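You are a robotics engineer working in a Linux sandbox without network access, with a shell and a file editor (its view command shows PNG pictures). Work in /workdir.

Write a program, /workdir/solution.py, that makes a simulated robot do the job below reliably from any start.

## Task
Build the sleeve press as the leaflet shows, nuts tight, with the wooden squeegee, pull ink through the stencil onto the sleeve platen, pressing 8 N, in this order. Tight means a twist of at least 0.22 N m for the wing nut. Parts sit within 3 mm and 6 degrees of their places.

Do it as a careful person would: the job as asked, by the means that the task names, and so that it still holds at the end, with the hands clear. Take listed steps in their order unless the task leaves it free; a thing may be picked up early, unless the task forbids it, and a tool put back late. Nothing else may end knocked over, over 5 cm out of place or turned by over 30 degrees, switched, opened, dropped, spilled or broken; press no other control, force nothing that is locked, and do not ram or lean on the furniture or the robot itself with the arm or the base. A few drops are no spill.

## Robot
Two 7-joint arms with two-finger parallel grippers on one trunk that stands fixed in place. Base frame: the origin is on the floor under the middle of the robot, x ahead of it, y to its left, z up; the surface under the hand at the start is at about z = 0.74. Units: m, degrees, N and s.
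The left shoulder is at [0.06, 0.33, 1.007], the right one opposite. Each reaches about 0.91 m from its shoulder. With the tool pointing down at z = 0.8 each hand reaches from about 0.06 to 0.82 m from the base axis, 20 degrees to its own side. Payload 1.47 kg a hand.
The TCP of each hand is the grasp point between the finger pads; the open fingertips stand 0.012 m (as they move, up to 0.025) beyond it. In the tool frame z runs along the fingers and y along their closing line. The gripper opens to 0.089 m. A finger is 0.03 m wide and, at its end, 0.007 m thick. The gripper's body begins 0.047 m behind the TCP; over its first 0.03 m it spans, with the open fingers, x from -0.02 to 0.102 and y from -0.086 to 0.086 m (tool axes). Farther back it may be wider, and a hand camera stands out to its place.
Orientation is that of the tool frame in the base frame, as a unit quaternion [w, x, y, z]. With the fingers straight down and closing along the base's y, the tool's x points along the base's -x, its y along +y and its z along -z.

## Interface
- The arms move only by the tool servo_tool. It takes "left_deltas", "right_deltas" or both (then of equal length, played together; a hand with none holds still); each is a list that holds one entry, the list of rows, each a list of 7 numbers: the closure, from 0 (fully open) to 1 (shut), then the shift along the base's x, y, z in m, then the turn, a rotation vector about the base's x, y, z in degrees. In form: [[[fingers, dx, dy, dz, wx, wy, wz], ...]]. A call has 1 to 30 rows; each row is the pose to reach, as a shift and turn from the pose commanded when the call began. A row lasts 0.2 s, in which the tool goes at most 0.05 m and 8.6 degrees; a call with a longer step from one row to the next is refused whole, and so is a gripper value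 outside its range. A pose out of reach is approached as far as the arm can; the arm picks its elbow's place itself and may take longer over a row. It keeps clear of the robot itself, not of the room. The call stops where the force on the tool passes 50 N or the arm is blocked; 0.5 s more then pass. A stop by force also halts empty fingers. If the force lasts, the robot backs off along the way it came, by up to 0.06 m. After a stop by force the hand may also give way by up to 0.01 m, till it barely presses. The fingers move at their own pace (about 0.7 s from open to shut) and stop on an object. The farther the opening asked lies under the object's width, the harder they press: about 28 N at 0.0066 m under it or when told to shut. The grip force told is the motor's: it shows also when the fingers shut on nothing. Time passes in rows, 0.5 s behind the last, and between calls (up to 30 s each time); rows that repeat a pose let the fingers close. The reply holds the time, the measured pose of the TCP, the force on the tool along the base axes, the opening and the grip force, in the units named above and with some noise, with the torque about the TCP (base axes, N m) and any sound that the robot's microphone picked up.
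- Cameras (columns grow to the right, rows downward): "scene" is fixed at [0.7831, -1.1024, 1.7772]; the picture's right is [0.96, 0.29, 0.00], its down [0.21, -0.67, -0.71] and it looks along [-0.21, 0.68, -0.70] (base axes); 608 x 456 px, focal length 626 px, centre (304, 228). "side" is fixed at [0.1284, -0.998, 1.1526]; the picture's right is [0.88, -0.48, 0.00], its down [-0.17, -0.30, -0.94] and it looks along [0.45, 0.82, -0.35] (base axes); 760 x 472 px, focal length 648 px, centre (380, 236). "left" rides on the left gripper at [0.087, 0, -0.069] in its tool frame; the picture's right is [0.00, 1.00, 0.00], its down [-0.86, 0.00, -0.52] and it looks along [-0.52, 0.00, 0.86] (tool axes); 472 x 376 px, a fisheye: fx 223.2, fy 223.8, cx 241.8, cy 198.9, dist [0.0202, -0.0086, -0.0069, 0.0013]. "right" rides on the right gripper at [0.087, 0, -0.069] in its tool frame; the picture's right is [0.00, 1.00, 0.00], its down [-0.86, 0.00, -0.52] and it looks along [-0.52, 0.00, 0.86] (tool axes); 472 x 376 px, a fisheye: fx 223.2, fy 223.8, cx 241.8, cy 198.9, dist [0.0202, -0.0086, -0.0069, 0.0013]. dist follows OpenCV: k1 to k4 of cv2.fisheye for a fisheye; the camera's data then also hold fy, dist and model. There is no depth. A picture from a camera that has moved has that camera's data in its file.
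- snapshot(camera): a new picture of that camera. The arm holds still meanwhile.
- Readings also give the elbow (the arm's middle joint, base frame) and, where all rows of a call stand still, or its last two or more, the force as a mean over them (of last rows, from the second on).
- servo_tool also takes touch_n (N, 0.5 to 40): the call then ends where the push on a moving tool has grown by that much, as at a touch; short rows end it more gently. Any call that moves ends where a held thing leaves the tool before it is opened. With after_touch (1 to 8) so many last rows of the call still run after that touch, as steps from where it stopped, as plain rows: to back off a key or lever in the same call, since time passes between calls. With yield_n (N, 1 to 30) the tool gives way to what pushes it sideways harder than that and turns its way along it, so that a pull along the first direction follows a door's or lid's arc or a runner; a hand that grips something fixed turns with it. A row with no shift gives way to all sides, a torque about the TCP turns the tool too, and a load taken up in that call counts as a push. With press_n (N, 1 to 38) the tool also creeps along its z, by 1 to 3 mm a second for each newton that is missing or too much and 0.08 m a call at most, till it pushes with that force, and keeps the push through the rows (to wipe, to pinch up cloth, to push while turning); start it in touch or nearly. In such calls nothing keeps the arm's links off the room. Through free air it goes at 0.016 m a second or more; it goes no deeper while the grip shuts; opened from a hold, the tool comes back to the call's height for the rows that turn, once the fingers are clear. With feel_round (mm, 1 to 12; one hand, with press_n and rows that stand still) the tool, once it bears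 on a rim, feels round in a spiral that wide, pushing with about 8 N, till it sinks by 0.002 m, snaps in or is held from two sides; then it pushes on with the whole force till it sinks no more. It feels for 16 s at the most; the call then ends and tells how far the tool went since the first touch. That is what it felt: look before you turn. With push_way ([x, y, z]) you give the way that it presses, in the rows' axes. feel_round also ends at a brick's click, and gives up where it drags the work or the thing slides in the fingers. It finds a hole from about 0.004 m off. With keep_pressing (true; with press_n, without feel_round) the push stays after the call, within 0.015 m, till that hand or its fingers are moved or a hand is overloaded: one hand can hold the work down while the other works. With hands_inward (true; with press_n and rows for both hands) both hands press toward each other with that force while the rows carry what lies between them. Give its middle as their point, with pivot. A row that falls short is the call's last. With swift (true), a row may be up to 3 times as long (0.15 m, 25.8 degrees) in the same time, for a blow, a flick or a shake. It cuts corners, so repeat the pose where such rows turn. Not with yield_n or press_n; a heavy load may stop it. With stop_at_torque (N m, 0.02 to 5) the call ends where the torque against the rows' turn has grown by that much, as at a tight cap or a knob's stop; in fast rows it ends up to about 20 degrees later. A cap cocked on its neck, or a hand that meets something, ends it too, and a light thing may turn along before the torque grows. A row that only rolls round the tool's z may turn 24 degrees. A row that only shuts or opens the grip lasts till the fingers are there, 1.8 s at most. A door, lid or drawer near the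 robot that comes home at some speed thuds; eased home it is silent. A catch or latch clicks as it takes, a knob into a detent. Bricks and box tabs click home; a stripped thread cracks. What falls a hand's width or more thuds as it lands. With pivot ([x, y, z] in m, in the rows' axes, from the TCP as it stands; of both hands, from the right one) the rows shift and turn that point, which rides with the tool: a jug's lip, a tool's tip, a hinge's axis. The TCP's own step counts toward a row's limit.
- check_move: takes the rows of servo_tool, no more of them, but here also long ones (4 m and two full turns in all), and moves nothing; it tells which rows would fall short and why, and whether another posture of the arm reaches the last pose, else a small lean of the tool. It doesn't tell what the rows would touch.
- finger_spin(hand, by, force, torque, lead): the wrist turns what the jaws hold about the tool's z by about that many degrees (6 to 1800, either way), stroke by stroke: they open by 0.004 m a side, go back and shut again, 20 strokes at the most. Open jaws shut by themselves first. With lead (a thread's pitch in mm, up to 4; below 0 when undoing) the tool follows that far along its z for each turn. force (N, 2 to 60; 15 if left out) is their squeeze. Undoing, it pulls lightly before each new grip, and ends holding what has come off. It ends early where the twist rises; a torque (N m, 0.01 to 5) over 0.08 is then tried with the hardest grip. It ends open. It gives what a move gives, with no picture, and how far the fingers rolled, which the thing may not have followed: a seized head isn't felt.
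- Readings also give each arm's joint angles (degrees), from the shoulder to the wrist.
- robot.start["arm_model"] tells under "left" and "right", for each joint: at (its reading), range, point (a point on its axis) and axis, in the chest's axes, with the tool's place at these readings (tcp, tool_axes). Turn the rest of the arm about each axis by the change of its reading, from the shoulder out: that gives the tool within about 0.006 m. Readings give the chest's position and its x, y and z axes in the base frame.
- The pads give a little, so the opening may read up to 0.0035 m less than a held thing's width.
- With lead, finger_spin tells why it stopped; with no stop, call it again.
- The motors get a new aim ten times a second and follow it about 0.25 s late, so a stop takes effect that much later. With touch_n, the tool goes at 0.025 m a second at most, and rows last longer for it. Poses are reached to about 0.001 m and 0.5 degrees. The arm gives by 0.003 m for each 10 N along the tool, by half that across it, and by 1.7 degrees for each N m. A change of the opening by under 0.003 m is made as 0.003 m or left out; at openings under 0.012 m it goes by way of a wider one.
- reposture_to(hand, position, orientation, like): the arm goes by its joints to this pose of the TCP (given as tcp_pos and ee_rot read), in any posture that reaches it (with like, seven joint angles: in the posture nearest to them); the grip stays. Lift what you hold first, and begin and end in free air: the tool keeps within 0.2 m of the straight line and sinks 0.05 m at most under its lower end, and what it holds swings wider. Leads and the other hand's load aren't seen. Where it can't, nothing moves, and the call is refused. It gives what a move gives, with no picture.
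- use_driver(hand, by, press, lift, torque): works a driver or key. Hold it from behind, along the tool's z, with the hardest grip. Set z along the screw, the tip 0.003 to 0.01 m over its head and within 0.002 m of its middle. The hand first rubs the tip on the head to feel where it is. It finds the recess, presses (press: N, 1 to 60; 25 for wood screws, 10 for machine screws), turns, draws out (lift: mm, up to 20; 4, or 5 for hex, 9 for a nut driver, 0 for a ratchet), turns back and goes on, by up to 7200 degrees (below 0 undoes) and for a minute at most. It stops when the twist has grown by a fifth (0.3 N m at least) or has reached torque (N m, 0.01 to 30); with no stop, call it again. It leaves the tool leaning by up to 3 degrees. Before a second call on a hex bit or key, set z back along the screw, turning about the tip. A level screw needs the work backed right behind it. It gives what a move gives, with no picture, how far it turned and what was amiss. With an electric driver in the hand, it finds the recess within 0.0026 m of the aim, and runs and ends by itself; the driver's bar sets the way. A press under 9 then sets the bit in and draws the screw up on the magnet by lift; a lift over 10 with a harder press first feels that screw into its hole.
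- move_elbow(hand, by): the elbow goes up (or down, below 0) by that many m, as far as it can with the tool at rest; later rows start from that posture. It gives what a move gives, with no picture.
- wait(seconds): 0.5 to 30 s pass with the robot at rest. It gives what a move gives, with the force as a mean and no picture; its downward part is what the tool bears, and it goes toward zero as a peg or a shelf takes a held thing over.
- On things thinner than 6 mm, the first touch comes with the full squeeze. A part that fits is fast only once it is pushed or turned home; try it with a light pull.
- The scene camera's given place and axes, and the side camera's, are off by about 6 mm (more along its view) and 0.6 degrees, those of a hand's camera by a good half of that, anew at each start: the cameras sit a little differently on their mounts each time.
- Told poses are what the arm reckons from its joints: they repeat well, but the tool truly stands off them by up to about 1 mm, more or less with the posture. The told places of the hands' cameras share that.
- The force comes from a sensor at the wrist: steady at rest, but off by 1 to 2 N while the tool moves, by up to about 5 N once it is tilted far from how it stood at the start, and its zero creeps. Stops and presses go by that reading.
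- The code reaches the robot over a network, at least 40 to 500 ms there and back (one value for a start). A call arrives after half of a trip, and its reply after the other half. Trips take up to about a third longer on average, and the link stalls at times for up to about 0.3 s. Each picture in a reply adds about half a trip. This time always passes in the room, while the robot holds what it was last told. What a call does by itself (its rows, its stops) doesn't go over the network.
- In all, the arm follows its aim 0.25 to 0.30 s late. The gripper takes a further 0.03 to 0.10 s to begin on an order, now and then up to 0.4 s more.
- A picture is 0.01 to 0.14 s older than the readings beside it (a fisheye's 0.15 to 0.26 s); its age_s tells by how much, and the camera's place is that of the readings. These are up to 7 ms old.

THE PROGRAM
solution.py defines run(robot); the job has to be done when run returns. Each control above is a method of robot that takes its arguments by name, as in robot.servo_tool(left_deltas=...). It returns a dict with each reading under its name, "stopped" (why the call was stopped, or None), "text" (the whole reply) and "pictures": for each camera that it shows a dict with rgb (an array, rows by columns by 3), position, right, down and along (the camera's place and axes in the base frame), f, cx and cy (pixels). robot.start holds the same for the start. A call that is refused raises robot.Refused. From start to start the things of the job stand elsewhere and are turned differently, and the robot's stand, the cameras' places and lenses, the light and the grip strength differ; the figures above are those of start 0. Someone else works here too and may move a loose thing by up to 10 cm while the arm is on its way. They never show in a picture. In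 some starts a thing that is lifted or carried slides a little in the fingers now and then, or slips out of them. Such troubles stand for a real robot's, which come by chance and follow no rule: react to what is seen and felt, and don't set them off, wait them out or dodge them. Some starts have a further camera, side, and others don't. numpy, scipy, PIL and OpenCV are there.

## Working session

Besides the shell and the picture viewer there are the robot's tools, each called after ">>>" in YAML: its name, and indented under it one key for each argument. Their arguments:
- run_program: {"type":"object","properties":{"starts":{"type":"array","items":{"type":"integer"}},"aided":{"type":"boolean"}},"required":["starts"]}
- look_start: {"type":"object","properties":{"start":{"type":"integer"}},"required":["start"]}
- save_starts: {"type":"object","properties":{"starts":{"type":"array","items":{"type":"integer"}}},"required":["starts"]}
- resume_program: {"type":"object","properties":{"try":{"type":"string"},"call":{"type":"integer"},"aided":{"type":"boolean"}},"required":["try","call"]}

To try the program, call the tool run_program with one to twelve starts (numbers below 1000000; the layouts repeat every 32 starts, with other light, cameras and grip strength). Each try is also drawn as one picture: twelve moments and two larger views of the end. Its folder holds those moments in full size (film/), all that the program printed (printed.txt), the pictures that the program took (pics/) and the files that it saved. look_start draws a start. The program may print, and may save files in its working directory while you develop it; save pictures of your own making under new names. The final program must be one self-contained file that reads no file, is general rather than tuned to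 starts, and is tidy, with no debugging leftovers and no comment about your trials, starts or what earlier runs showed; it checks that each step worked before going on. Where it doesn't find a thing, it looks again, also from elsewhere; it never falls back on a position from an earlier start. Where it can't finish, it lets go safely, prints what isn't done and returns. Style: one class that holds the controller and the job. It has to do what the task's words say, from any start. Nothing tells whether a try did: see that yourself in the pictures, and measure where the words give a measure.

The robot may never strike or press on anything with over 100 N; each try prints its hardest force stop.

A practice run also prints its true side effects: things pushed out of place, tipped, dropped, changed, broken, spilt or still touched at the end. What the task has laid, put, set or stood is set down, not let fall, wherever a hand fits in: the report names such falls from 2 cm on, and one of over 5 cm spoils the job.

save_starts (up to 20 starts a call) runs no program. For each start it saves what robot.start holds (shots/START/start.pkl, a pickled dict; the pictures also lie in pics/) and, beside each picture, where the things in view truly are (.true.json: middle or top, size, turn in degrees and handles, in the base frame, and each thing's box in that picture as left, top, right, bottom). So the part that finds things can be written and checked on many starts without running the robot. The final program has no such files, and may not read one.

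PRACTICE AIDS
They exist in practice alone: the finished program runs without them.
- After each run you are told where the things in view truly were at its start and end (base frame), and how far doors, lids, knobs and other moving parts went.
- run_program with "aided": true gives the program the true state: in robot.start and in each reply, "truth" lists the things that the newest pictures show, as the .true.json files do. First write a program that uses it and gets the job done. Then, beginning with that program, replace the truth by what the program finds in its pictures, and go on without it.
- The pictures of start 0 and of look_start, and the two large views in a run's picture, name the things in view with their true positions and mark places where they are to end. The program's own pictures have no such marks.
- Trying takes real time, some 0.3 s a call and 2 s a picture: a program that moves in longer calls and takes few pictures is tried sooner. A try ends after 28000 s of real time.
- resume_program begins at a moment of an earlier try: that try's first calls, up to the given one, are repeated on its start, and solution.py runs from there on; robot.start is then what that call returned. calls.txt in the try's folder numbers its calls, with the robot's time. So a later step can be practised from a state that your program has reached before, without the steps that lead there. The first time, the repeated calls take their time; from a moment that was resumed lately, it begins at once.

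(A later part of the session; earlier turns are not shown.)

View /workdir/view/a.png

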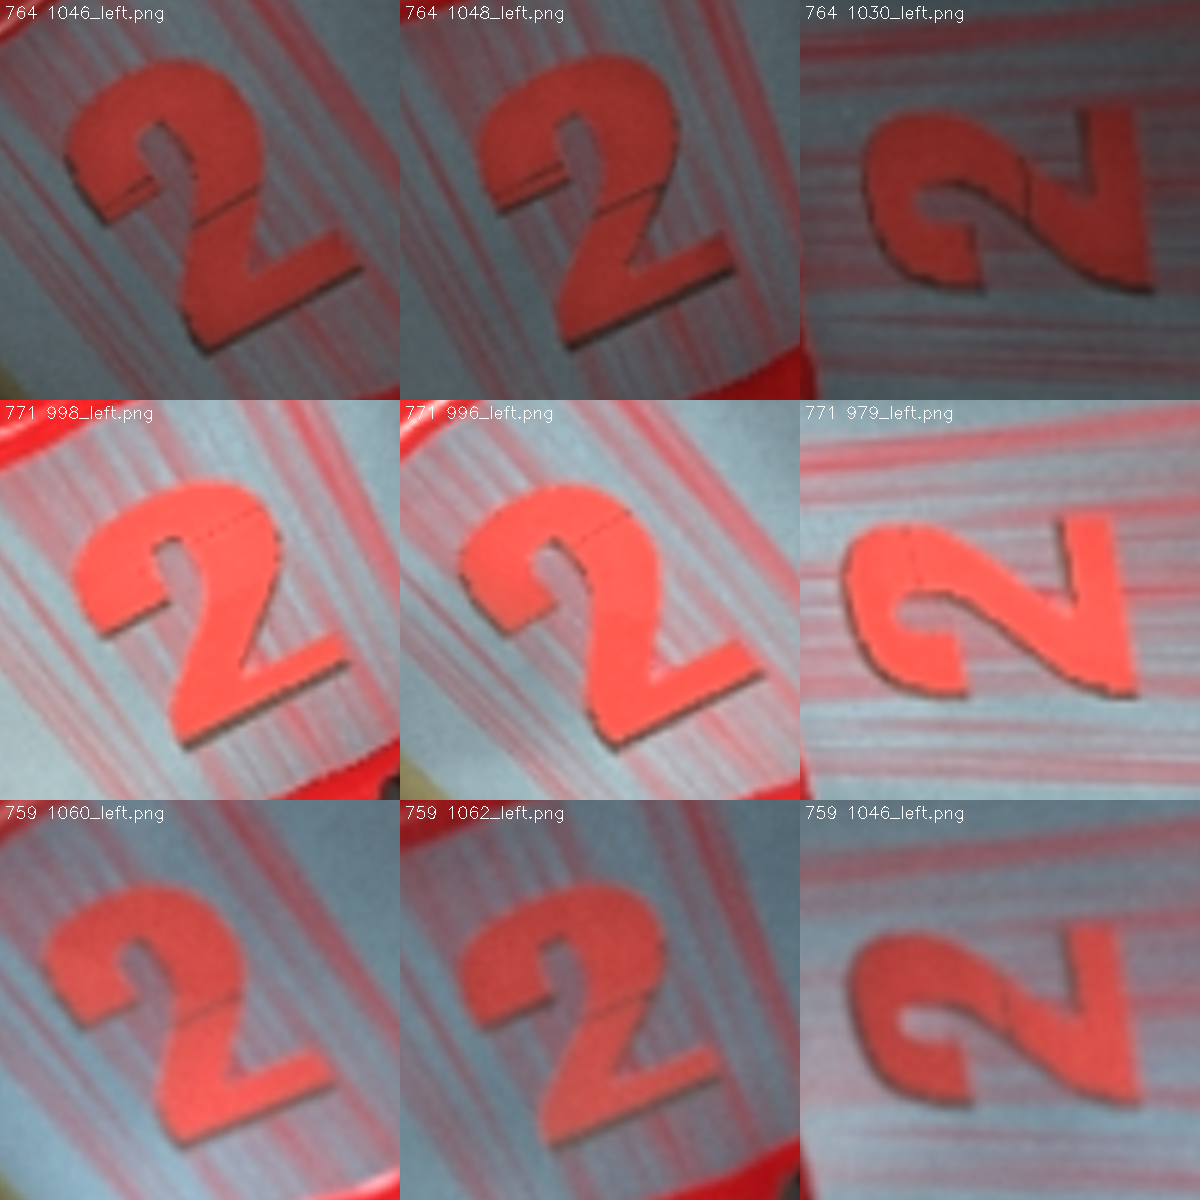

